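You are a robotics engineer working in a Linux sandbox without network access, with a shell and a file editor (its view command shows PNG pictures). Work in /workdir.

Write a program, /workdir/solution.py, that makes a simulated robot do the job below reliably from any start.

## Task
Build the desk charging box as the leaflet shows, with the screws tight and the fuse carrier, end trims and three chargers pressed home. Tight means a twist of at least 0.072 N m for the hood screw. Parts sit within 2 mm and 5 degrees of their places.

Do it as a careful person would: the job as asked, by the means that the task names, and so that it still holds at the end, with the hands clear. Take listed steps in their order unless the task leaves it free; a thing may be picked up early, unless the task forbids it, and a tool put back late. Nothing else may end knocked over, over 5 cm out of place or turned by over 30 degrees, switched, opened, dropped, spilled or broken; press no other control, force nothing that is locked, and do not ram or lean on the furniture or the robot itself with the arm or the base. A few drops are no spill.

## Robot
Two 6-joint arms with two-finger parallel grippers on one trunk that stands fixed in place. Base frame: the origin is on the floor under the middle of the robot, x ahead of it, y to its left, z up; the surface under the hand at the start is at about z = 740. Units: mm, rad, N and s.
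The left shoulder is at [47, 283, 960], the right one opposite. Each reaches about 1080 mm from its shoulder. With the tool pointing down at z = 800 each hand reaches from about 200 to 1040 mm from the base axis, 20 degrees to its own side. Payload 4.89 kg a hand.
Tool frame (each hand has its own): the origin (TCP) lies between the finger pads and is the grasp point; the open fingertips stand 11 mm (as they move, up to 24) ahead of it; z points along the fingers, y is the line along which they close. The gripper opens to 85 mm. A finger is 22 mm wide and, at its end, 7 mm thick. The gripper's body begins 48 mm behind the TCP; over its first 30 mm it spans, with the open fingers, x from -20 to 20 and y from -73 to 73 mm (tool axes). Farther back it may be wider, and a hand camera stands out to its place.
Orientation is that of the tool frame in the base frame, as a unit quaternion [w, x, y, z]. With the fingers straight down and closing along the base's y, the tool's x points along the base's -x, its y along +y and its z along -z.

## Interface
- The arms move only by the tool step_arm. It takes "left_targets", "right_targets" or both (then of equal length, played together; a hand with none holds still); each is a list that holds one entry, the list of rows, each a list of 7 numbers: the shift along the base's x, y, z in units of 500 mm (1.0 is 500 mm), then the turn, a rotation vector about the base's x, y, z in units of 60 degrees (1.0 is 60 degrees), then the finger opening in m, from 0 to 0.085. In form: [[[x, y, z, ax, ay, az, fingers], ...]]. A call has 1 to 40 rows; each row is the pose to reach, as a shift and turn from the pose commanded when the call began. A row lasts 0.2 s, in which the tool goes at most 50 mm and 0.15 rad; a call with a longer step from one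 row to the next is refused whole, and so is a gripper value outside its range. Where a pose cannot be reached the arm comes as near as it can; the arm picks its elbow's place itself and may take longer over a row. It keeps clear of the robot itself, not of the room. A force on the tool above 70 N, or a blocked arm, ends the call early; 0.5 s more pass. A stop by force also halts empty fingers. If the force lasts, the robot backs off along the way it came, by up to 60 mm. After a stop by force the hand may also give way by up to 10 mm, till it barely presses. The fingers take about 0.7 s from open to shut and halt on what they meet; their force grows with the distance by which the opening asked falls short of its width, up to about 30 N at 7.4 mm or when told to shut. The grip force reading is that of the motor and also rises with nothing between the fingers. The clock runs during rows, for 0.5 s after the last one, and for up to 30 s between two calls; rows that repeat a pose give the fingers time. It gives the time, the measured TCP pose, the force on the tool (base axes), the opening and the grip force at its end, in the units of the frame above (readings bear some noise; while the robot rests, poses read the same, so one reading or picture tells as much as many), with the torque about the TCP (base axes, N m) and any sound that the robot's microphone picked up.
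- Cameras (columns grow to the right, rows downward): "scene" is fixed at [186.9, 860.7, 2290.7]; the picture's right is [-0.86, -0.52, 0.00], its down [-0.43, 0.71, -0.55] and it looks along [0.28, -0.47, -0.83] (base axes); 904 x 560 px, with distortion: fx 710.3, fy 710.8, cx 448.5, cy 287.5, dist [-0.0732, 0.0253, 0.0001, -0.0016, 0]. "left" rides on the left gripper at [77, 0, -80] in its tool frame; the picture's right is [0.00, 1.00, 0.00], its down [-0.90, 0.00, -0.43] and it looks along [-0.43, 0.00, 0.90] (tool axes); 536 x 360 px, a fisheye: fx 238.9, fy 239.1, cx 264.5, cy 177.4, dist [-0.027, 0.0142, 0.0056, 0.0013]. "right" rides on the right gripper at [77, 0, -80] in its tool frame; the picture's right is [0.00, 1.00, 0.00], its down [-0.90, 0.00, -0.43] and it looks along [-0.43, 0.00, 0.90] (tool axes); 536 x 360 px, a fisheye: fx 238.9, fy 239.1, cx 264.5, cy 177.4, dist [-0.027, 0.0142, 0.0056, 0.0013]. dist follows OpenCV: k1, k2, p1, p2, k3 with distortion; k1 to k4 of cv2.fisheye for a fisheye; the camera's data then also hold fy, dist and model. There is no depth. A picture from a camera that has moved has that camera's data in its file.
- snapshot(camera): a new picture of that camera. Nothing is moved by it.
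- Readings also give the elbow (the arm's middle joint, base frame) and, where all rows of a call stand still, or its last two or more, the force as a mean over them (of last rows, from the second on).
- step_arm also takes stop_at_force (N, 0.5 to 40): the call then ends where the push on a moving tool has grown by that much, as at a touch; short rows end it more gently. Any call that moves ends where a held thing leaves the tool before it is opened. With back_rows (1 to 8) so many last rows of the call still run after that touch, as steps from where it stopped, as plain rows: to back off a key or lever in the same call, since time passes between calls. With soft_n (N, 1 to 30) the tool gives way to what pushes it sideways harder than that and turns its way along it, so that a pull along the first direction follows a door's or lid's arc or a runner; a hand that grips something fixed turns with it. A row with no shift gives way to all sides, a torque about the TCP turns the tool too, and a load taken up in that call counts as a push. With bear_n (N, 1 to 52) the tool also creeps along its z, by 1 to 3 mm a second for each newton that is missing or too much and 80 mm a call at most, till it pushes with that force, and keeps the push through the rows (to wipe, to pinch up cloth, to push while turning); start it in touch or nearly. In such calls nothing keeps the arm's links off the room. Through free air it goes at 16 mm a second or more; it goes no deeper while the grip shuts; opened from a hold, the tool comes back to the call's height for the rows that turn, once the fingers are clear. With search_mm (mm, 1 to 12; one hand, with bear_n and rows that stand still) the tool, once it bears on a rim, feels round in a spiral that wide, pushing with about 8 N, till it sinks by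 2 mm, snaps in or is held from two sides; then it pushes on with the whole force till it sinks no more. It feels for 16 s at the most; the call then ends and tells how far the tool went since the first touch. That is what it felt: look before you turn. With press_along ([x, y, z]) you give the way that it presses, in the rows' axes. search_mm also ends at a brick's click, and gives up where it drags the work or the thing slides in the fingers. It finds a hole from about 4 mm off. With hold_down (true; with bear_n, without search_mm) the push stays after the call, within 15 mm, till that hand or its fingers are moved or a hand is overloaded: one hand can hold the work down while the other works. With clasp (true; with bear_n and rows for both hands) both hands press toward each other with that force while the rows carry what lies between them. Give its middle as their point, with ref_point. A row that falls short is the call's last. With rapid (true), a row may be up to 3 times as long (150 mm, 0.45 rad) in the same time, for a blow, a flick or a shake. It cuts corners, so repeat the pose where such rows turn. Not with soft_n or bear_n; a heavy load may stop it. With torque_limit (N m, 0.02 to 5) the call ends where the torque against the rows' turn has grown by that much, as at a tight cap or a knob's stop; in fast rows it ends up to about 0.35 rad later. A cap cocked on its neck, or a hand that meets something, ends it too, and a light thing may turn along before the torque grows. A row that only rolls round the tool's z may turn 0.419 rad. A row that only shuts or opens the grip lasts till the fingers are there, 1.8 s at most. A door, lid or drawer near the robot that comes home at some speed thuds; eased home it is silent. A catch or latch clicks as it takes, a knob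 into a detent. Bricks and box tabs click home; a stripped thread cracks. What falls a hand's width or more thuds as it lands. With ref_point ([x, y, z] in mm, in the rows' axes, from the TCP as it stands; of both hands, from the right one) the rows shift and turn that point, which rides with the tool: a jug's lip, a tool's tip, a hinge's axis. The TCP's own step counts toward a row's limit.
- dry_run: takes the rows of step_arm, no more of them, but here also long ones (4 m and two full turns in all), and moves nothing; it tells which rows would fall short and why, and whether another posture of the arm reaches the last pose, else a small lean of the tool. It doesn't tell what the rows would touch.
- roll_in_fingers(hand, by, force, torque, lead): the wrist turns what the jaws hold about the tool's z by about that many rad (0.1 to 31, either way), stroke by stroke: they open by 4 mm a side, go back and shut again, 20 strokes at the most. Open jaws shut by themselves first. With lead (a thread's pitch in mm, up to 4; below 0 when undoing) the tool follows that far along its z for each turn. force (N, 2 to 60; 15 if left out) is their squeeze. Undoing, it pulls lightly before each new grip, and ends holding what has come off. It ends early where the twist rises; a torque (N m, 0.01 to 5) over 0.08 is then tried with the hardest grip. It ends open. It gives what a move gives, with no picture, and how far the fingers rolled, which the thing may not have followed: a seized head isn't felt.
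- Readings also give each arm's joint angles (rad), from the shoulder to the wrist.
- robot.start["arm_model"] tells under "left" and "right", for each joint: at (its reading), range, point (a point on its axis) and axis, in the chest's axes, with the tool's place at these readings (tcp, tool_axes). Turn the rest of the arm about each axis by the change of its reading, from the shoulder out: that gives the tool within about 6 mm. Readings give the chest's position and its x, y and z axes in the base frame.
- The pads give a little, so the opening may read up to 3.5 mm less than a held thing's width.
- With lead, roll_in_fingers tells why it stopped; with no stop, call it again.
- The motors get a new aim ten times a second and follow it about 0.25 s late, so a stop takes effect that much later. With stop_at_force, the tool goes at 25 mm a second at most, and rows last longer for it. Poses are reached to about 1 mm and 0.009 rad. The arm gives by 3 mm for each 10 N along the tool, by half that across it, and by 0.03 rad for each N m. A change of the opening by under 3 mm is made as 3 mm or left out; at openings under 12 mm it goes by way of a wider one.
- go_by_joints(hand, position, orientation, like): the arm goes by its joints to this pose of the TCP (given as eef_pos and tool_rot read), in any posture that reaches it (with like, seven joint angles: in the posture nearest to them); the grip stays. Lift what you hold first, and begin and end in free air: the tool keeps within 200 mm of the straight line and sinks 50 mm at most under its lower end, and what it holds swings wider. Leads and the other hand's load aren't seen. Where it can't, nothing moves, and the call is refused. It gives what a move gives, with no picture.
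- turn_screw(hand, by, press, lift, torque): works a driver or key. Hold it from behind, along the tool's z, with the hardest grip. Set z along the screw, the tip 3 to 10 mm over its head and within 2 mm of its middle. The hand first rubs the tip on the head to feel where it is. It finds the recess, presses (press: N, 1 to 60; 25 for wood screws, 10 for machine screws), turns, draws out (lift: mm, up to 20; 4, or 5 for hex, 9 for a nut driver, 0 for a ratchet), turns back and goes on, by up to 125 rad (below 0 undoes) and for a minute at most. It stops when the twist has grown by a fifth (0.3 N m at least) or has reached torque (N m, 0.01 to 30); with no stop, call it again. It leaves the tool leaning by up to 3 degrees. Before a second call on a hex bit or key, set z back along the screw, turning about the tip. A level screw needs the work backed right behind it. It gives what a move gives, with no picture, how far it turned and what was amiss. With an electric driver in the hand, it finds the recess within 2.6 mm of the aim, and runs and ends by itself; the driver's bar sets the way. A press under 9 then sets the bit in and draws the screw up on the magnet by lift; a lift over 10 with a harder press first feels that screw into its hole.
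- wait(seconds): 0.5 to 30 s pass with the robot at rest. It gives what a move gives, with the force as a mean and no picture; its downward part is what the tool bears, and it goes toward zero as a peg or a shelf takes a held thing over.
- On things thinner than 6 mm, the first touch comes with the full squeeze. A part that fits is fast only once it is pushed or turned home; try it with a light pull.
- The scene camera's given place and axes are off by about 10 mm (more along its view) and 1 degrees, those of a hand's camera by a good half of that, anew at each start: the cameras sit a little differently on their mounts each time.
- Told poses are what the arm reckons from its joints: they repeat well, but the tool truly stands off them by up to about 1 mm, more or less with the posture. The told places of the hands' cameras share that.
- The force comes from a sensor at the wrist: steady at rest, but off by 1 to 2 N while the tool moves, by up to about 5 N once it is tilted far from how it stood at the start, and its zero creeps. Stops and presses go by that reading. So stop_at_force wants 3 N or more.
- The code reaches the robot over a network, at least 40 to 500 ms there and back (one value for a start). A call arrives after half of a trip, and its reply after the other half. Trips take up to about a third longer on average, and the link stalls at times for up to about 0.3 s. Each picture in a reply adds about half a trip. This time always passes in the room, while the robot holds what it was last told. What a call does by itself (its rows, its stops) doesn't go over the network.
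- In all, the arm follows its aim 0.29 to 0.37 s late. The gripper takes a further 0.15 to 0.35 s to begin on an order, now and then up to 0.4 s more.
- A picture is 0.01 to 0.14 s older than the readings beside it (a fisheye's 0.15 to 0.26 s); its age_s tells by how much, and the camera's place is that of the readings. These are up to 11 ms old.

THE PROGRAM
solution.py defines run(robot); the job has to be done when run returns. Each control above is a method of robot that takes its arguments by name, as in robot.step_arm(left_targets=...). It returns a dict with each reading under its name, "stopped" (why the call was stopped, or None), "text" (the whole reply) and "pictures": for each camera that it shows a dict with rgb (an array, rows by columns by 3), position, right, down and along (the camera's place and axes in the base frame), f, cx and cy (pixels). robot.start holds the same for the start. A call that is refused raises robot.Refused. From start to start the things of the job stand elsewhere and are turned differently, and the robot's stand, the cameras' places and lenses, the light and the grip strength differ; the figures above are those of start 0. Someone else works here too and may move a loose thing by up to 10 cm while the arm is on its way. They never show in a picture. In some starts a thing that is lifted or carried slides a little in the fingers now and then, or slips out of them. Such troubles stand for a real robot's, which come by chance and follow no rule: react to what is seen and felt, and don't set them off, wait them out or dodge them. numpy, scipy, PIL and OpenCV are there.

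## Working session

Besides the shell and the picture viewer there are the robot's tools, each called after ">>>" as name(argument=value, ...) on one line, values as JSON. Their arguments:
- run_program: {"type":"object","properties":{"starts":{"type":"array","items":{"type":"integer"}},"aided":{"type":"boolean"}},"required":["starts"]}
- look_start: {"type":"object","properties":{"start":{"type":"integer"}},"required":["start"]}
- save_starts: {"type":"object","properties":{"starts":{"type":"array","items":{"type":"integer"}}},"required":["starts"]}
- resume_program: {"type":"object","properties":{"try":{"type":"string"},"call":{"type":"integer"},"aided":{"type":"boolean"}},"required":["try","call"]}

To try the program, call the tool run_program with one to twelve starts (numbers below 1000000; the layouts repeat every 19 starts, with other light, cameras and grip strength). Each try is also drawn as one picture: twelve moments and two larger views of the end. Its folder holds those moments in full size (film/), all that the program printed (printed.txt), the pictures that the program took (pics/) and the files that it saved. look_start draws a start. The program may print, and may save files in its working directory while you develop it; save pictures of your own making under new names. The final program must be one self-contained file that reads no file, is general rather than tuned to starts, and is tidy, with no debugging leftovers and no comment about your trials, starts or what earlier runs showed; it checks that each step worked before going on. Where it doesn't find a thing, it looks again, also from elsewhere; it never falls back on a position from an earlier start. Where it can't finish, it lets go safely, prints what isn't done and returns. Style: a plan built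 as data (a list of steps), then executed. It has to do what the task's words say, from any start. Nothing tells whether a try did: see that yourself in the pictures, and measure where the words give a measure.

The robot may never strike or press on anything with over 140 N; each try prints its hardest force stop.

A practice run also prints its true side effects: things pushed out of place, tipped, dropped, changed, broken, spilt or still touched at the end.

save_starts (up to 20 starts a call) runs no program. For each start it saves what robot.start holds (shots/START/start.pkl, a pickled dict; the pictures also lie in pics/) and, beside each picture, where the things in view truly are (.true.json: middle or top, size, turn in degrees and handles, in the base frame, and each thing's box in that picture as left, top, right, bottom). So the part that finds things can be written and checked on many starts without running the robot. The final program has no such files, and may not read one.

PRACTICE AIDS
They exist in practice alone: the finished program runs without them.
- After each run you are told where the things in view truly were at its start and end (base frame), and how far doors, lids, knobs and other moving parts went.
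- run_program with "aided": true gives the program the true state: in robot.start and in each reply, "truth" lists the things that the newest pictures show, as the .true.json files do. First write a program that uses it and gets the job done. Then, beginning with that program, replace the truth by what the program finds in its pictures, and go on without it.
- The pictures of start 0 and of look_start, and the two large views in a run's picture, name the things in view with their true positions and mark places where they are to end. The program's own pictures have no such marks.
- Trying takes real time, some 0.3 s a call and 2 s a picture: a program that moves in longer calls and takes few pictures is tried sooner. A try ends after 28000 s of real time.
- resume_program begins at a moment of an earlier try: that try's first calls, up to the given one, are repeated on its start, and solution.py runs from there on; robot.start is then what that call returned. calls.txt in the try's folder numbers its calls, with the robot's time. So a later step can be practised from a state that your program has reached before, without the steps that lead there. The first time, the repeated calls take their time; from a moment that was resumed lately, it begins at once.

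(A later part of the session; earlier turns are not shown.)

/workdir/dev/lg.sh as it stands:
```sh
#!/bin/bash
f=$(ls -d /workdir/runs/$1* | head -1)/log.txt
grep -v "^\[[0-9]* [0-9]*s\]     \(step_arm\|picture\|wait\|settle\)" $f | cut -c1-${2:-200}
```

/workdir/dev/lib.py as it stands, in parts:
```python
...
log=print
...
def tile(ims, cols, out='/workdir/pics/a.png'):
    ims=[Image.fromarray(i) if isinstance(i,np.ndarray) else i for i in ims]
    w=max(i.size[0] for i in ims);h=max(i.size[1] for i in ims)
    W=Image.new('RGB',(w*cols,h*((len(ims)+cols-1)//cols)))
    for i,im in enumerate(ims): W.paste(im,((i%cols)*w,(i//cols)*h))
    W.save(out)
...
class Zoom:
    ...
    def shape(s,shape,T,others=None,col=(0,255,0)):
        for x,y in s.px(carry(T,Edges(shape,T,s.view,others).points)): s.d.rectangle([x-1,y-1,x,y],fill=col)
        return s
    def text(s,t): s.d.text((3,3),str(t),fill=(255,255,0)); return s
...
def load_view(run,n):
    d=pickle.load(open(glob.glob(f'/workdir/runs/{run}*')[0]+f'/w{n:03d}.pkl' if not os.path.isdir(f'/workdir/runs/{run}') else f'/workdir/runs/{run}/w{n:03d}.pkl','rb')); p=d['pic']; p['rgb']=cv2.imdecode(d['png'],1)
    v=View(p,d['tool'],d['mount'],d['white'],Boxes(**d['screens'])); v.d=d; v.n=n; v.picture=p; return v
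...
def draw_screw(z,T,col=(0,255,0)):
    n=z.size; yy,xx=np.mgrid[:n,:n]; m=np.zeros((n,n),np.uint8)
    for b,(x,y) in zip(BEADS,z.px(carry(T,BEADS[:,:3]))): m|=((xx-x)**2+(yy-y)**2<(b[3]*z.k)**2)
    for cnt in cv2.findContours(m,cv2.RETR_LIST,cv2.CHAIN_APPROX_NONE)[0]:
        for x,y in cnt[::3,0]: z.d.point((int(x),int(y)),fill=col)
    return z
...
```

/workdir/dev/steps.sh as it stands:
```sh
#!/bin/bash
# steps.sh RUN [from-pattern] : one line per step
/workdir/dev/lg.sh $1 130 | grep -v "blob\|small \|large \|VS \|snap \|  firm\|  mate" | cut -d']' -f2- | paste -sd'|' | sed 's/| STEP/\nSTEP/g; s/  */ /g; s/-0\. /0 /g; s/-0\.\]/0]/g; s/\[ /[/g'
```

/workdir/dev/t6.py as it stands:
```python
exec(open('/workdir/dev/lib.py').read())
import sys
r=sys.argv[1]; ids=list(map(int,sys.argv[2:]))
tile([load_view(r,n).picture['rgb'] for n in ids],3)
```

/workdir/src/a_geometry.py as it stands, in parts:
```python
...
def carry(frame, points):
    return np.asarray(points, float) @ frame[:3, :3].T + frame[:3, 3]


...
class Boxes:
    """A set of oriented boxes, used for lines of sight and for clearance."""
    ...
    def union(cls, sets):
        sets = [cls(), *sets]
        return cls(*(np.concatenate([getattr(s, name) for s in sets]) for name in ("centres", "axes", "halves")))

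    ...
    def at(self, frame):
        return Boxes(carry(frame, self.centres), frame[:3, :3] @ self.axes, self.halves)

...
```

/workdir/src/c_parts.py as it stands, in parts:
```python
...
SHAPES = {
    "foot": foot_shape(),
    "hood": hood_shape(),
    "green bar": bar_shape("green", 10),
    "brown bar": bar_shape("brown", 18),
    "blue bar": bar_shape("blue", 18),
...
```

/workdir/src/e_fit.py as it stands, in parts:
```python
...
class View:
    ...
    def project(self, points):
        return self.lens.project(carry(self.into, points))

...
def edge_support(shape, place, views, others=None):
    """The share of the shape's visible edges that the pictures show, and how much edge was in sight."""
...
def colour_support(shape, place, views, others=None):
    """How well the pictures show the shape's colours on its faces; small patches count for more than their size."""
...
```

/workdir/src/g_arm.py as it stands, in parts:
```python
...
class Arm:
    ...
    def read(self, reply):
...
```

```bash
cd /workdir; dev/steps.sh 031_start1 | grep "fit fuse carrier\|fit switch\|start screw" | cut -c1-1500 | head -11
```

```text
STEP fit fuse carrier (-118.5, 0, 21.7) 0| take fuse carrier right 26.0 [-18.1 0. -3.6] y-180.0 t45.0 7.0| confirm 0.72 [0.49 -0.12 -0.51] [0.9 0 0.8]| in hand 0.74 [0.1 0.06 -0.1 ] [0.1 0 0 ]| hand over to 12.0 [0. 0. 40.5] y90.0 t180.0 at [499. -3. 924.1] y157.2 t65.6| in hand 0.79 [0.02 0.03 -0.02] [0. 0 0]| taker sees 0.57 [-1.46 -0.7 2.07] [-0.3 -0.6 0.3]| in hand 0.50 [0.02 -0.22 0 ] [0 0 0]| in hand 0.56 [0.07 2.1 0.14] [3.1 -0.1 -0.1]| box 0.46 [-0.27 0.4 -0.01] [0 0 0.]| in hand 0.60 [0.01 0.09 0 ] [0. 0 0]| box 0.48 [-0.12 -0.27 -0.02] [0 0. 0]| touch [-1. 0.1 11.6]| bear [-0.5 -0.3 10.4] [-4.8 0.6 7.8]| jiggled [-0.9 -0.3 10.4] [-2.1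 0. 3.7]| jiggled [-0.9 -0.3 10.4] [-1.6 0. 3.6]| in hand 0.46 [0.01 0 0. ] [0. 0 0]| box 0.46 [0.06 0.03 0 ] [0 0. -0.1]| in hand 0.60 [0.02 -0.06 0. ] [0 0 0]| box 0.48 [0.01 0.21 -0.03] [0 0. 0.]| touch [-0.9 0.3 13.5]| bear [-0.7 0. 11.9] [-4.6 0.2 8.1]| jiggled [-0.6 -0.1 11.4] [-3.9 -0.3 4.2]| jiggled [-1.2 -0.2 11. ] [-2.6 -0.3 2.9]| in hand 0.50 [0.01 0.03 0 ] [0 0 0]| box 0.46 [0.07 0.07 -0.01] [0 0. 0.]| in hand 0.59 [0.02 -0.06 0. ] [0 0 0]| box 0.49 [-0.05 -0.02 -0.03] [0 0 0]| touch [-0.2 -0.1 14.7]| bear [0.2 -0.3 14.6] [-1.8 0.2 7.5]| jiggled [-0.9 0.1 11.8] [-2. 0.1 3. ]| jiggled [-0.4 -0.1 10.9] [-1.6 -0.6 3.2]| TROUBLE fit fuse carrier the fuse carrier does not go into its seat
STEP fit fuse carrier (-118.5, 0, 21.7) 1| in hand 0.35 [0 0.04 0 ] [0. 0 0.]| box 0.41 [0.21 0.05 -0.01] [0 0. 0.]| in hand 0.50 [0.04 -7.81 2.99] [-14.7 0 0. ]| box 0.46 [-0.35 0.04 -0.02] [0 0. 0]| TROUBLE fit fuse carrier the fuse carrier has slid too far in the fingers
STEP fit fuse carrier (-118.5, 0, 21.7) 2| set aside fuse carrier [444.9 238. 740. ] y89.9 t0.0| examine fuse carrier 0.43 [435.4 237.1 758. ] y-90.4 t5.8| take fuse carrier left 12.0 [0. 0. 40.5] y-90.0 t180.0 7.0| confirm 0.39 [2.59 2.37 -0.34] [0 0. -0.1]| in hand 0.49 [-0.02 1.04 0. ] [0 0. 0]| in hand 0.53 [-0.01 0.03 0. ] [0 0. 0]| box 0.45 [0.33 0.46 0.01] [0 0 0.2]| in hand 0.53 [-0.01 0.15 0. ] [0 0. 0]| box 0.46 [-0.09 -0.57 -0.01] [0 0. -0.1]| touch [0.3 -0.2 9.2]| bear [1.4 -0.5 8.4] [1.7 0.1 6.8]| bear 16 [1.8 -0.9 8.1] [-0.7 1.2 16.3]| bear 24 [2.3 -1. 7.8] [-0.8 1.4 24.8]| box 0.38 [-0.02 -0.02 0.07] [0 0. 0.1]| SEAT fuse carrier 0.50 at seat 0.24 [-1.14 -1.41 9.32] [0 3.5 -1. ]| DONE fit fuse carrier d[1.9 0.2 -10. ] yaw 1 tilt 0/1
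STEP fit switch (-70, 0, 8.0) 0| take switch left 44.8 [0. -12.4 28. ] y-90.0 t90.0 7.0| confirm 0.39 [-0.25 0. -0.26] [-0.1 -1.7 0.2]| in hand 0.24 [-0.01 2.32 1.51] [0.1 0. 0. ]| hand over to 44.8 [0. 0. 34.] y180.0 t180.0 at [468.5 1.1 916.2] y-105.0 t52.2| in hand 0.29 [0.11 2.48 0.04] [-5.5 -0.4 -0.3]| taker sees 0.24 [-2.05 -0.55 2.35] [-0.4 1.6 -0.6]| TROUBLE fit switch the other hand does not get at the switch
STEP fit switch (-70, 0, 8.0) 1| set aside switch [419. 238. 762.4] y-90.0 t90.0| examine switch 0.56 [442.1 238. 740. ] y88.7 t0.0| take switch right 44.8 [0. 0. 34.] y180.0 t180.0 7.0| confirm 0.66 [0.07 0.04 -0.02] [-0.1 -0.1 -0.2]| in hand 0.62 [0.82 -0.04 0. ] [0.1 0. 0. ]| in hand 0.65 [0.06 0 0 ] [0.1 0. 0 ]| box 0.61 [-0.23 0.01 0 ] [0 0 -0.2]| in hand 0.62 [-0.01 0 0 ] [0. 0. 0.]| box 0.63 [-0.09 0.07 -0.01] [0 0 0.2]| touch [0.1 0.5 0.2]| bear [0.2 0.6 0.1] [-0.7 -1.2 7.5]| box 0.50 [0.55 -0.41 0.03] [0 0. -0.3]| SEAT switch 0.51 at seat 0.43 [-0.66 0.12 -0.07] [-0.1 0.2 -0.3]| DONE fit switch d[0 -0.6 0.5] yaw 0 tilt 0/0
STEP start screw screw (-160, -15, 35.0) 0| take screw right 8.8 [0 -3.5 36.3] y90.0 t180.0 7.0| confirm 0.92 [-0.22 0.34 -0.06] [0 0 -0.1]| in hand 0.84 [-0.1 -0.5 0.12] [0. 0. 0.]| in hand 0.92 [0.04 1.35 -0.14] [0 0. 0]| box 0.80 [0.52 -0.35 0.06] [0 0 0]| hole [0.2 0 0 ]| probe [-0.4 0.1 0.1]| in hand 0.94 [-0.04 -0.07 -0.05] [0 0. 0.]| hole [0.2 0.4 0 ]| touch [-0.2 0.3 -7. ]| HEAD 0.96 [-0.55 0.07 0. ] [0. 0 0.]| DONE start screw screw d[-0.4 -0.1 0.1] yaw -154 tilt 0/0
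STEP start screw screw (-160, 15, 35.0) 0| take screw right 8.8 [-21.7 0. 18.6] y-0.0 t102.0 7.0| confirm 0.91 [-0.09 0.61 0.14] [2.1 -0.2 -0.4]| in hand 0.89 [-0.21 -0.07 0.07] [0 0. 0]| set aside screw [457.6 -302. 743.6] y180.0 t78.0| examine screw 0.97 [457.5 -302. 742. ] y-178.5 t78.0| take screw right 4.1 [-24.7 0. 0. ] y-0.0 t102.0 7.0| confirm 0.95 [-0.08 0.06 -0.22] [-0.2 -0.1 0. ]| in hand 0.95 [-0.06 -0.07 0.05] [0. 0 0]| hand over to 8.8 [0 -3.5 36.3] y90.0 t180.0 at [491.7 -2.3 924.6] y140.8 t48.0| in hand 0.94 [-0.01 0. -0.03] [0. 0 0]| taker sees 0.91 [-0.26 -0.88 -2.45] [0.8 -0.6 -0.2]| in hand 0.87 [-0.03 -1.77 -0.03] [0 0 0]| in hand 0.88 [-0.06 0.41 0.05] [0. 0 0.]| box 0.71 [-0.19 0.54 -0.03] [0. 0. 0.]| hole [0 -0.6 0. ]| TROUBLE start screw screw the screw's tip does not find the hood
STEP start screw screw (-160, 15, 35.0) 1| in hand 0.87 [0.01 0.01 0.08] [0. 0 0.]| box 0.71 [0.08 -0.09 -0.04] [0. 0. 0]| hole [0 -0.6 0. ]| TROUBLE start screw screw the screw's tip does not find the hood
STEP start screw screw (-160, 15, 35.0) 2| TROUBLE start screw screw there is no free spot for the screw
STEP start screw screw (-160, 15, 35.0) 3| TROUBLE start screw screw there is no free spot for the screw
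STEP start screw screw (-160, 15, 35.0) 4| TROUBLE start screw screw there is no free spot for the screw
```

```bash
cd /workdir; cat > dev/show.py <<'E'
"""show.py RUN kind half n n n ... : zooms with the believed pose drawn (held one, else nearest to the eye)"""
exec(open('/workdir/dev/lib.py').read())
import sys
run,kind,half=sys.argv[1],sys.argv[2],float(sys.argv[3]); s=SHAPES[kind]; ims=[]
for n in map(int,sys.argv[4:]):
    v=load_view(run,n)
    C=[p for k,p in v.d['held'] if k==kind] or [p for k,p in v.d['things'] if k==kind]
    T=min(C,key=lambda p:np.linalg.norm(v.project(carry(p,s.middle))-(268,150)))
    O=Boxes.union([SHAPES[k].boxes.at(p) for k,p in v.d['things'] if p is not T and np.linalg.norm(p-T)>.01])
    z=Zoom(v,carry(T,s.middle),half,size=320,gamma=.7)
    if kind=='screw': draw_screw(z,T).text('%d %s'%(n,v.d['hand']))
    else: z.shape(s,T,O).text('%d %s e%.2f c%.2f'%(n,v.d['hand'],edge_support(s,T,[v],O)[0],colour_support(s,T,[v],O)))
    ims.append(z.im)
tile(ims,min(len(ims),5 if len(ims)>8 else 4))
E
cat > dev/pics.sh <<'E'
#!/bin/bash
# pics.sh RUN "step pattern" [count]: picture numbers with the log line that follows
grep -v "     step_arm\|    settle\|     wait\|  firm" /workdir/runs/$1/log.txt | grep -A${3:-40} -m1 "$2" | cut -d']' -f2- | cut -c1-${4:-22} | paste -sd'|' | sed 's/  */ /g; s/picture /#/g'
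E
chmod +x dev/pics.sh; dev/pics.sh 031_start1 "STEP fit fuse carrier" 50; dev/pics.sh 031_start1 "STEP fit switch" 20;  dev/pics.sh 031_start1 "STEP start screw screw (-160, 15" 40
```

```text
 STEP fit fuse carrier| take fuse carrier rig| #108 right| confirm 0.72 [ 0.49| #109 right| in hand 0.74 [ 0.1 | hand over to 12.0 [ 0| #110 right| in hand 0.79 [ 0.02| #111 left| #112 left| taker sees 0.57 [-1| #113 left| in hand 0.50 [ 0.02| #114 left| in hand 0.56 [0.07 | box 0.46 [-0.27 0.| mate [-0.28 -0.03 | #115 left| in hand 0.60 [ 0.01| box 0.48 [-0.12 -0.| mate [-0.19 0.03 | touch [-1. 0.1 11| bear [-0.5 -0.3 10.| jiggled [-0.9 -0.3 | jiggled [-0.9 -0.3 | #116 left| in hand 0.46 [ 0.01| box 0.46 [ 0.06 0.| mate [-0.19 0.33 | #117 left| in hand 0.60 [ 0.02| box 0.48 [ 0.01 0.| mate [-0.22 0.49 | touch [-0.9 0.3 13| bear [-0.7 0. 11.| jiggled [-0.6 -0.1 | jiggled [-1.2 -0.2 | #118 left| in hand 0.50 [ 0.01| box 0.46 [ 0.07 0.| mate [-0.14 0.43 | #119 left| in hand 0.59 [ 0.02| box 0.49 [-0.05 -0.| mate [-0.18 0.65 | touch [-0.2 -0.1 14| bear [ 0.2 -0.3 14.| jiggled [-0.9 0.1 | jiggled [-0.4 -0.1 | TROUBLE fit fuse carr
 STEP fit switch (-70,| take switch left 44.8| #131 left| confirm 0.39 [-0.25| #132 left| in hand 0.24 [-0.01| hand over to 44.8 [ 0| #133 left| in hand 0.29 [0.11 | #134 right| #135 right| taker sees 0.24 [-2| TROUBLE fit switch th| STEP fit switch (-70,| set aside switch [419| #136 left| #137 left| examine switch 0.56 [| take switch right 44.| #138 right| confirm 0.66 [ 0.07
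 STEP start screw scre| take screw right 8.8 | #182 right| confirm 0.91 [-0.09| #183 right| in hand 0.89 [-0.21| set aside screw [ 457| #184 right| #185 right| examine screw 0.97 [ | take screw right 4.1 | #186 right| confirm 0.95 [-0.08| #187 right| in hand 0.95 [-0.06| hand over to 8.8 [-0.| #188 right| in hand 0.94 [-0.01| #189 left| #190 left| #191 left| taker sees 0.91 [-0| #192 left| in hand 0.87 [-0.03| #193 left| in hand 0.88 [-0.06| box 0.71 [-0.19 0.| hole [-0. -0.6 0.| TROUBLE start screw s| STEP start screw scre| #194 left| in hand 0.87 [0.01 | box 0.71 [ 0.08 -0.| hole [-0. -0.6 0.| TROUBLE start screw s| STEP start screw scre| TROUBLE start screw s| STEP start screw scre| TROUBLE start screw s| STEP start screw scre| TROUBLE start screw s
```

```bash
cd /workdir; python3 dev/show.py 031_start1 "fuse carrier" 32 110 111 112 113 114 115 117 119; cp pics/a.png pics/b.png; python3 dev/t6.py 031_start1 115 131 132 134 193 186
```

```text
(no output)
```

```bash
cd /workdir; ls; wc -l src/*.py; ls dev
```

```text
dev
pics
runs
shots
solution.py
src
start0
   187 src/a_geometry.py
   125 src/b_shape.py
    95 src/c_parts.py
   119 src/d_camera.py
   373 src/e_fit.py
   105 src/f_screws.py
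   119 src/f_tchart.py
   148 src/g_arm.py
   109 src/h_grasps.py
   206 src/i_cell.py
   148 src/j_eyes.py
   185 src/j_finder.py
   293 src/k_hands.py
   180 src/m_fitter.py
   178 src/n_screwer.py
    96 src/p_plan.py
  2666 total
ba.py
build.sh
camlib.py
col.pkl
col.py
e1.py
e1base.py
e2.py
e3.py
e4.py
ed.py
full.py
grip_S.pkl
grip_x.pkl
gripfit.py
gripscan.py
hooks.py
lg.sh
lib.py
m1.py
m2.py
m3.py
m4.py
ortho.py
parfit.py
pics.sh
s175.pkl
sheet.py
show.py
steps.sh
t1.py
t2.py
t3.py
t4.py
t5.py
t6.py
t7.py
t_search.py
x1.py
x2.py
x3.py
xbase.py
```

```bash
cd /workdir; cat src/k_hands.py
```

```text
# ---------------------------------------------------------------- taking, handing over and setting down

IN_FINGERS = (4, 0.2, 4, 0.01, 0.1, 0.01)
HELD_FIRMLY = (2, 0.1, 0.03, 0.004, 0.002, 0.004)
ATTITUDES = np.array([pose(rotation) for rotation in Rotation.random(1500, random_state=0).as_matrix()])


@dataclass(eq=False)
class Pick:
    arm: Arm
    grasp: Grasp
    play: float                 # how far each finger stands off while the hand is open
    cost: float
    target: np.ndarray = None   # where the thing is to be set down


def awkwardness(arm, tool):
    joints = arm.solve(tool)
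    return (180 - tilt(tool)) / 90 + 0.05 * abs(joints[5]) + 0.3 * (abs(joints[5]) > 2.7) + max(0.0, 0.4 - joints[2])


def cheapest(picks):
    return sorted((pick for pick in picks if pick), key=lambda pick: pick.cost)


class Hands(Finder):
    """Picks things up, passes them from hand to hand and sets them down."""

    def pick_with(self, arm, grasp, place, obstacles):
        """The way to take a thing that lies at this place with this grasp, or None."""
        tool = place @ grasp.tool
        if tilt(tool) < 105 or not all(self.posture_fits(arm, way, obstacles) for way in (tool, back(tool, 35), moved(tool, 20 * Z))):
            return None
        for play in (7.0, 4.5, 3.0):
            room = swept_hand(grasp.width, play).at(moved(tool, grasp.grounded * 1.5 * Z)).clearance(obstacles, 5)
            if room > 1.5:
                return Pick(arm, grasp, play, grasp.cost + awkwardness(arm, tool) + (7 - play) / 12 + (5 - room) / 12)
        return None

    def hold_with(self, arm, grasp, target, obstacles):
        """The way to set a thing down at the target with this grasp, or None."""
        tool = target @ grasp.tool
        ways = tool, moved(tool, 45 * Z), back(tool, 35)
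        if tilt(tool) < 105 or not all(self.posture_fits(arm, way, obstacles) for way in ways):
            return None
        for play in (4.0, 2.5):
            if swept_hand(grasp.width, play).at(tool).clearance(obstacles, 5) > 1.2:
                return Pick(arm, grasp, play, grasp.cost + awkwardness(arm, tool) + (4 - play) / 10, target)
        return None

    def picks(self, thing, obstacles=None):
        obstacles = obstacles or self.obstacles(thing)
        if thing.kind == "screw":
            grasps = head_grasps() if tilt(thing.place) < 30 else screw_grasps(thing.place)
        else:
            grasps = grasps_of(thing.kind)
        return cheapest(self.pick_with(arm, grasp, thing.place, obstacles) for arm in self.arms for grasp in grasps)

    def holds(self, thing, ways):
        """Of these pairs of grasp and target, those that a hand can manage."""
        obstacles = self.obstacles(thing)
        return cheapest(self.hold_with(arm, grasp, target, obstacles) for arm in self.arms for grasp, target in ways)

    def close_on(self, thing, pick):
        arm, grasp = pick.arm, pick.grasp
        tool = thing.place @ grasp.tool
        nearest = carry(inverse(tool) @ thing.place, thing.shape.bulk.corners())[..., 2].min()
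        near = back(tool, min(max(0.0, finger_reach(grasp.width) - nearest) + 6, gap(arm.tool, tool)[0]))
        stopped = arm.slide(near)
        if not stopped:
            arm.settle(near, tool[:3, 2], 0.5 if thing.kind == "screw" else 0.8)
            stopped = arm.feel(back(tool, -6.0 * grasp.grounded), pace=1.5 if thing.kind == "screw" else 5)
        if stopped and gap(arm.tool, tool)[0] > (4.5 if grasp.grounded else 2.5):
            self.back_out(arm, 45)
            thing.doubtful = True
            raise Trouble(f"the fingers met something on their way to the {thing.kind}")
        if grasp.grounded:
            arm.bear(8)
        off = (inverse(tool) @ arm.tool)[:3, 3]
        arm.fingers(0)
        if not arm.holds(grasp.width):
            arm.fingers(grasp.width + 2 * pick.play)
            self.back_out(arm, 45)
            thing.doubtful = True
            raise Trouble(f"the fingers did not close on the {thing.kind}")
        arm.held, arm.grip, arm.width = thing, grasp.tool @ shift(off[0], 0, off[2]), grasp.width
        thing.seat, thing.fast = None, False

    def take(self, thing, pick):
        arm = pick.arm
        log("take", thing.kind, arm.name, pick.grasp.width, desc(pick.grasp.tool), pick.play)
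        arm.asked = min(OPEN, pick.grasp.width + 2 * pick.play)
        tool, obstacles = thing.place @ pick.grasp.tool, self.obstacles(thing)
        ways = (35,) if thing.kind == "screw" else (65, 50, 35)
        self.go(arm, next(back(tool, d) for d in ways if d == 35 or self.posture_fits(arm, back(tool, d), obstacles)))
        self.confirm(thing, self.picture(arm))
        self.close_on(thing, pick)
        self.lift(arm, 75 if thing.kind == "driver" else 35)
        self.check_hold(arm)

    def lift(self, arm, height):
        joints = self.raised(arm, arm.tool, arm.tool[2, 3] + height)
        if joints is not None:
            arm.slide(arm.forward(joints), pace=15)

    def check_hold(self, arm, view=None):
        """Makes sure that the thing is still in the fingers, and finds how it sits there."""
        thing, view = arm.held, view or self.picture(arm)
        place = view.tool @ inverse(arm.grip)
        if thing.kind == "screw":
            seen = glints(carry(place, (0, 0, 8)), 14, [view], None)
            score, place = fit_screw(place, seen, (2, 0.2, 0.3, 0.002, 0.002, 0.002), view.tool)
        elif thing.kind == "driver":
            place = refine(thing.shape, place, [view], None, (4, 2, 4, 0.03, 0.1, 0.03), view.tool, (12, 8, 5, 3, 2, 1.5, 1.5))
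            score = support(thing.shape, place, [view])
        elif thing.kind.endswith("bar"):
            return
        else:
            pads = view.tool @ shift(z=finger_reach(arm.width) - 10)
            moves = displacements(pads, steps(9, 1.5), [0], steps(9, 1.5) + 3, Y, steps(12, 4))
            firm = refine(thing.shape, place, [view], None, HELD_FIRMLY, view.tool, (4, 3, 2, 1.5))
            score, place = hunt(thing.shape, place, [view], None, moves, IN_FINGERS, view.tool)
            log("  firm %.2f free %.2f" % (support(thing.shape, firm, [view]), score), rel(firm, place))
            if score < 1.12 * support(thing.shape, firm, [view]) + 0.02:
                score, place = support(thing.shape, firm, [view]), firm
        log("  in hand %.2f" % score, rel(view.tool @ inverse(arm.grip), place))
        if score > 0.3:
            arm.grip = inverse(place) @ view.tool

    def let_go(self, arm, play):
        thing, arm.held = arm.held, None
        thing.place, thing.doubtful = arm.tool @ inverse(arm.grip), True
        arm.fingers(arm.width + 2 * play)
        self.back_out(arm, 40)

    def back_out(self, arm, distance):
        for way in (distance, 0.75 * distance, 0.5 * distance):
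            if arm.solve(back(arm.tool, way)) is not None:
                return arm.slide(back(arm.tool, way), pace=20)
        return self.lift(arm, distance)

    # ---- from hand to hand

    def meeting(self, thing, giver, grasp, taker):
        """A pose of the thing at which both hands can hold it, or None."""
        held, wanted = grasp.tool, taker.grasp.tool
        giving = Boxes.union([hand_boxes(grasp.width), swept_hand(grasp.width, 4)]).at(held)
        if giving.clearance(swept_hand(taker.grasp.width, 5).at(wanted), 5) < 1.5:
            return None
        obstacles, trials = self.obstacles(thing), []
        pointing = np.array([(ATTITUDES @ tool)[:, :3, 2] for tool in (held, wanted)])
        facing = (pointing[0] - pointing[1])[:, 1] * giver.sign
        front = carry(self.table[0], (self.table[1][0], 0, 0))[0]
        spots = (front + 170, 0, 930), (front + 170, 0, 1010), (min(front + 280, 640), 0, 1000)
        for attitude, spot in itertools.product(ATTITUDES[(pointing[..., 2].max(0) < 0.42) & (facing > -0.2)], spots):
            place = moved(attitude, spot) @ shift(*-thing.shape.middle)
            tools = (giver, place @ held), (taker.arm, place @ wanted)
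            postures = [arm.solve(tool) for arm, tool in tools]
            if all(joints is not None for joints in postures):
                cost = sum(((180 - tilt(tool)) / 90) ** 2 + 0.3 * (joints[4] - np.pi / 2) ** 2 + 0.03 * joints[5] ** 2
                           for (_, tool), joints in zip(tools, postures))
                trials.append((cost + spot[2] / 500, place, tools, postures))
        for _, place, tools, postures in sorted(trials, key=lambda trial: trial[0])[:60]:
            links = [arm.links(joints) for (arm, _), joints in zip(tools, postures)]
            hands = [hand_boxes(OPEN).at(tool) for _, tool in tools]
            if (links[0].clearance(links[1], 60) > 45
                    and all(a.clearance(b, 30) > 20 for a, b in zip(links, hands[::-1]))
                    and Boxes.union([*hands, thing.shape.bulk.at(place)]).clearance(obstacles) > 25
                    and all(self.posture_fits(arm, back(tool, d), obstacles, 20) for arm, tool in tools for d in (0, 80))):
                return place
        return None

    def hand_over(self, giver, taker, place):
        thing, arm = giver.held, taker.arm
        log("hand over to", taker.grasp.width, desc(taker.grasp.tool), "at", desc(place))
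        self.go(giver, place @ giver.grip)
        self.check_hold(giver)
        thing.place = giver.tool @ inverse(giver.grip)
        arm.asked = min(OPEN, taker.grasp.width + 10)
        tool, views = thing.place @ taker.grasp.tool, []
        roll = -50 * np.sign(arm.solve(tool)[5] + 1e-6)
        for way in (back(tool, 60) @ turn(Z, roll), back(tool, 60), back(tool, 25))[:3 if thing.kind == "screw" else 2]:
            try:
                self.go(arm, way, alone=False)
            except NoWay:
                continue
            views.append(self.picture(arm))
        score, seen = self.adjust(thing, views, None, (3, 3, 3, 0.03, 0.03, 0.03))
        log("  taker sees %.2f" % score, rel(thing.place, seen))
        if score < 0.3 or gap(arm.tool, tool)[0] > 70:
            raise Trouble(f"the other hand does not get at the {thing.kind}")
        thing.place = seen
        self.close_on(thing, Pick(arm, taker.grasp, 5.0, 0.0))
        giver.held = None
        giver.fingers(giver.width + 8)
        self.back_out(giver, 70)
        self.check_hold(arm)

    # ---- getting a thing into the right hold

    def present_hold(self, arm, target):
        """The way to set the held thing down at the target as it now sits in the fingers, or None."""
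        return self.hold_with(arm, Grasp(arm.grip, arm.width, 0.0), target, self.obstacles(arm.held))

    def fetch(self, thing, holds):
        """Gets the thing into a hand by one of these holds. Gives that hold."""
        if not holds:
            raise Trouble(f"no hand has room to set the {thing.kind} in its place")
        arm = self.holder(thing)
        if arm is not None and self.troubles < 2:
            for hold in holds:
                if hold.arm is arm and max(gap(hold.grasp.tool, arm.grip)) < 10 and self.present_hold(arm, hold.target):
                    return hold
        self.free_hands()
        for _ in range(4):
            self.locate(thing)
            obstacles = self.obstacles(thing)
            direct = [(self.pick_with(hold.arm, hold.grasp, thing.place, obstacles), hold) for hold in holds]
            direct = [(pick, hold) for pick, hold in direct if pick]
            if direct:
                pick, hold = min(direct, key=lambda pair: pair[0].cost + pair[1].cost)
                self.take(thing, pick)
                return hold
            picks = self.picks(thing)
            pairs = [(pick, hold) for pick in picks[:80] for hold in holds[:60] if pick.arm is not hold.arm]
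            for pick, hold in sorted(pairs, key=lambda pair: pair[0].cost + pair[1].cost)[:1500]:
                place = self.meeting(thing, pick.arm, pick.grasp, hold)
                if place is not None:
                    self.take(thing, pick)
                    self.hand_over(pick.arm, hold, place)
                    return hold
            self.free_up(thing, picks)
        raise Trouble(f"the {thing.kind} cannot be got into a useful hold")

    def free_up(self, thing, picks):
        """Moves the thing to a free spot or, where no finger gets at it, moves a part that is in the way."""
        if not picks:
            near = sorted((other for other in self.lying(thing) if other.seat is None and other.kind in PARTS),
                          key=lambda other: other.shape.bulk.at(other.place).distances(thing.centre).min())[:3]
            blocker = next((other for other in near if self.picks(thing, self.obstacles(thing, other))), None)
            if blocker is None:
                thing.doubtful = True
                raise Trouble(f"the fingers do not get at the {thing.kind}")
            self.locate(blocker)
            thing, picks = blocker, self.picks(blocker)
        for pick in picks[:12]:
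            if self.parking(thing, pick.arm, pick.grasp):
                self.take(thing, pick)
                return self.set_aside(pick.arm)
        raise Trouble(f"there is no way to move the {thing.kind} aside")

    def parking(self, thing, arm, grasp):
        """A hold that lays the thing on a free part of the table, upright if that can be, or None."""
        obstacles = self.obstacles(thing)
        standing = obstacles.only(obstacles.corners()[..., 2].max(1) > TABLE + 1)
        frame, xs, ys = self.table
        spots = carry(frame, grid(np.arange(xs[0] + 70, xs[1], 30), np.arange(ys[0] + 50, ys[1] - 70, 30), [TABLE + 10]).reshape(-1, 3))
        room = standing.distances(spots).min(1)
        handy = np.linalg.norm(spots - (560, -300 * arm.sign, TABLE), axis=1) + 4 * np.maximum(0, 110 - room)
        spots = spots[room > 65][np.argsort(handy[room > 65])]
        if thing.kind == "screw":
            rests = [DOWN @ inverse(grasp.tool) if abs(grasp.slant - 90) < 45 else turn(Y, 120)]
        else:
            rests = sorted(map(pose, CUBE_TURNS), key=lambda rest: 30 * (tilt(rest) > 1) - tilt(rest @ grasp.tool))
            rests = [rest for rest in rests if tilt(rest @ grasp.tool) > 115
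                     and abs(rest[2, :3]) @ (thing.shape.high - thing.shape.low) < 60]
        for rest, spot, yaw in itertools.product(rests[:8], spots[:40:2], (0, 90, -90, 180)):
            target = turn(Z, yaw - heading(rest @ grasp.tool @ inverse(DOWN))) @ pose(rest[:3, :3])
            corners = thing.shape.bulk.at(target).corners().reshape(-1, 3)
            target[:3, 3] = (*(spot - corners.mean(0))[:2], TABLE + 1.5 * grasp.grounded - corners[:, 2].min())
            if thing.shape.bulk.at(target).clearance(standing, 40) > 35:
                hold = self.hold_with(arm, grasp, target, obstacles)
                if hold:
                    return hold
        return None

    def free_hands(self):
        for arm in self.arms:
            if arm.held is not None:
                self.set_aside(arm)

    def set_aside(self, arm):
        thing = arm.held
        hold = self.parking(thing, arm, Grasp(arm.grip, arm.width, 0.0, thing.kind == "screw"))
        if hold is None:
            raise Trouble(f"there is no free spot for the {thing.kind}")
        log("set aside", thing.kind, desc(hold.target))
        tool = hold.target @ arm.grip
        self.go(arm, moved(tool, 30 * Z))
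        arm.feel(moved(tool, -8 * Z), pace=4)
        self.let_go(arm, hold.play)
```

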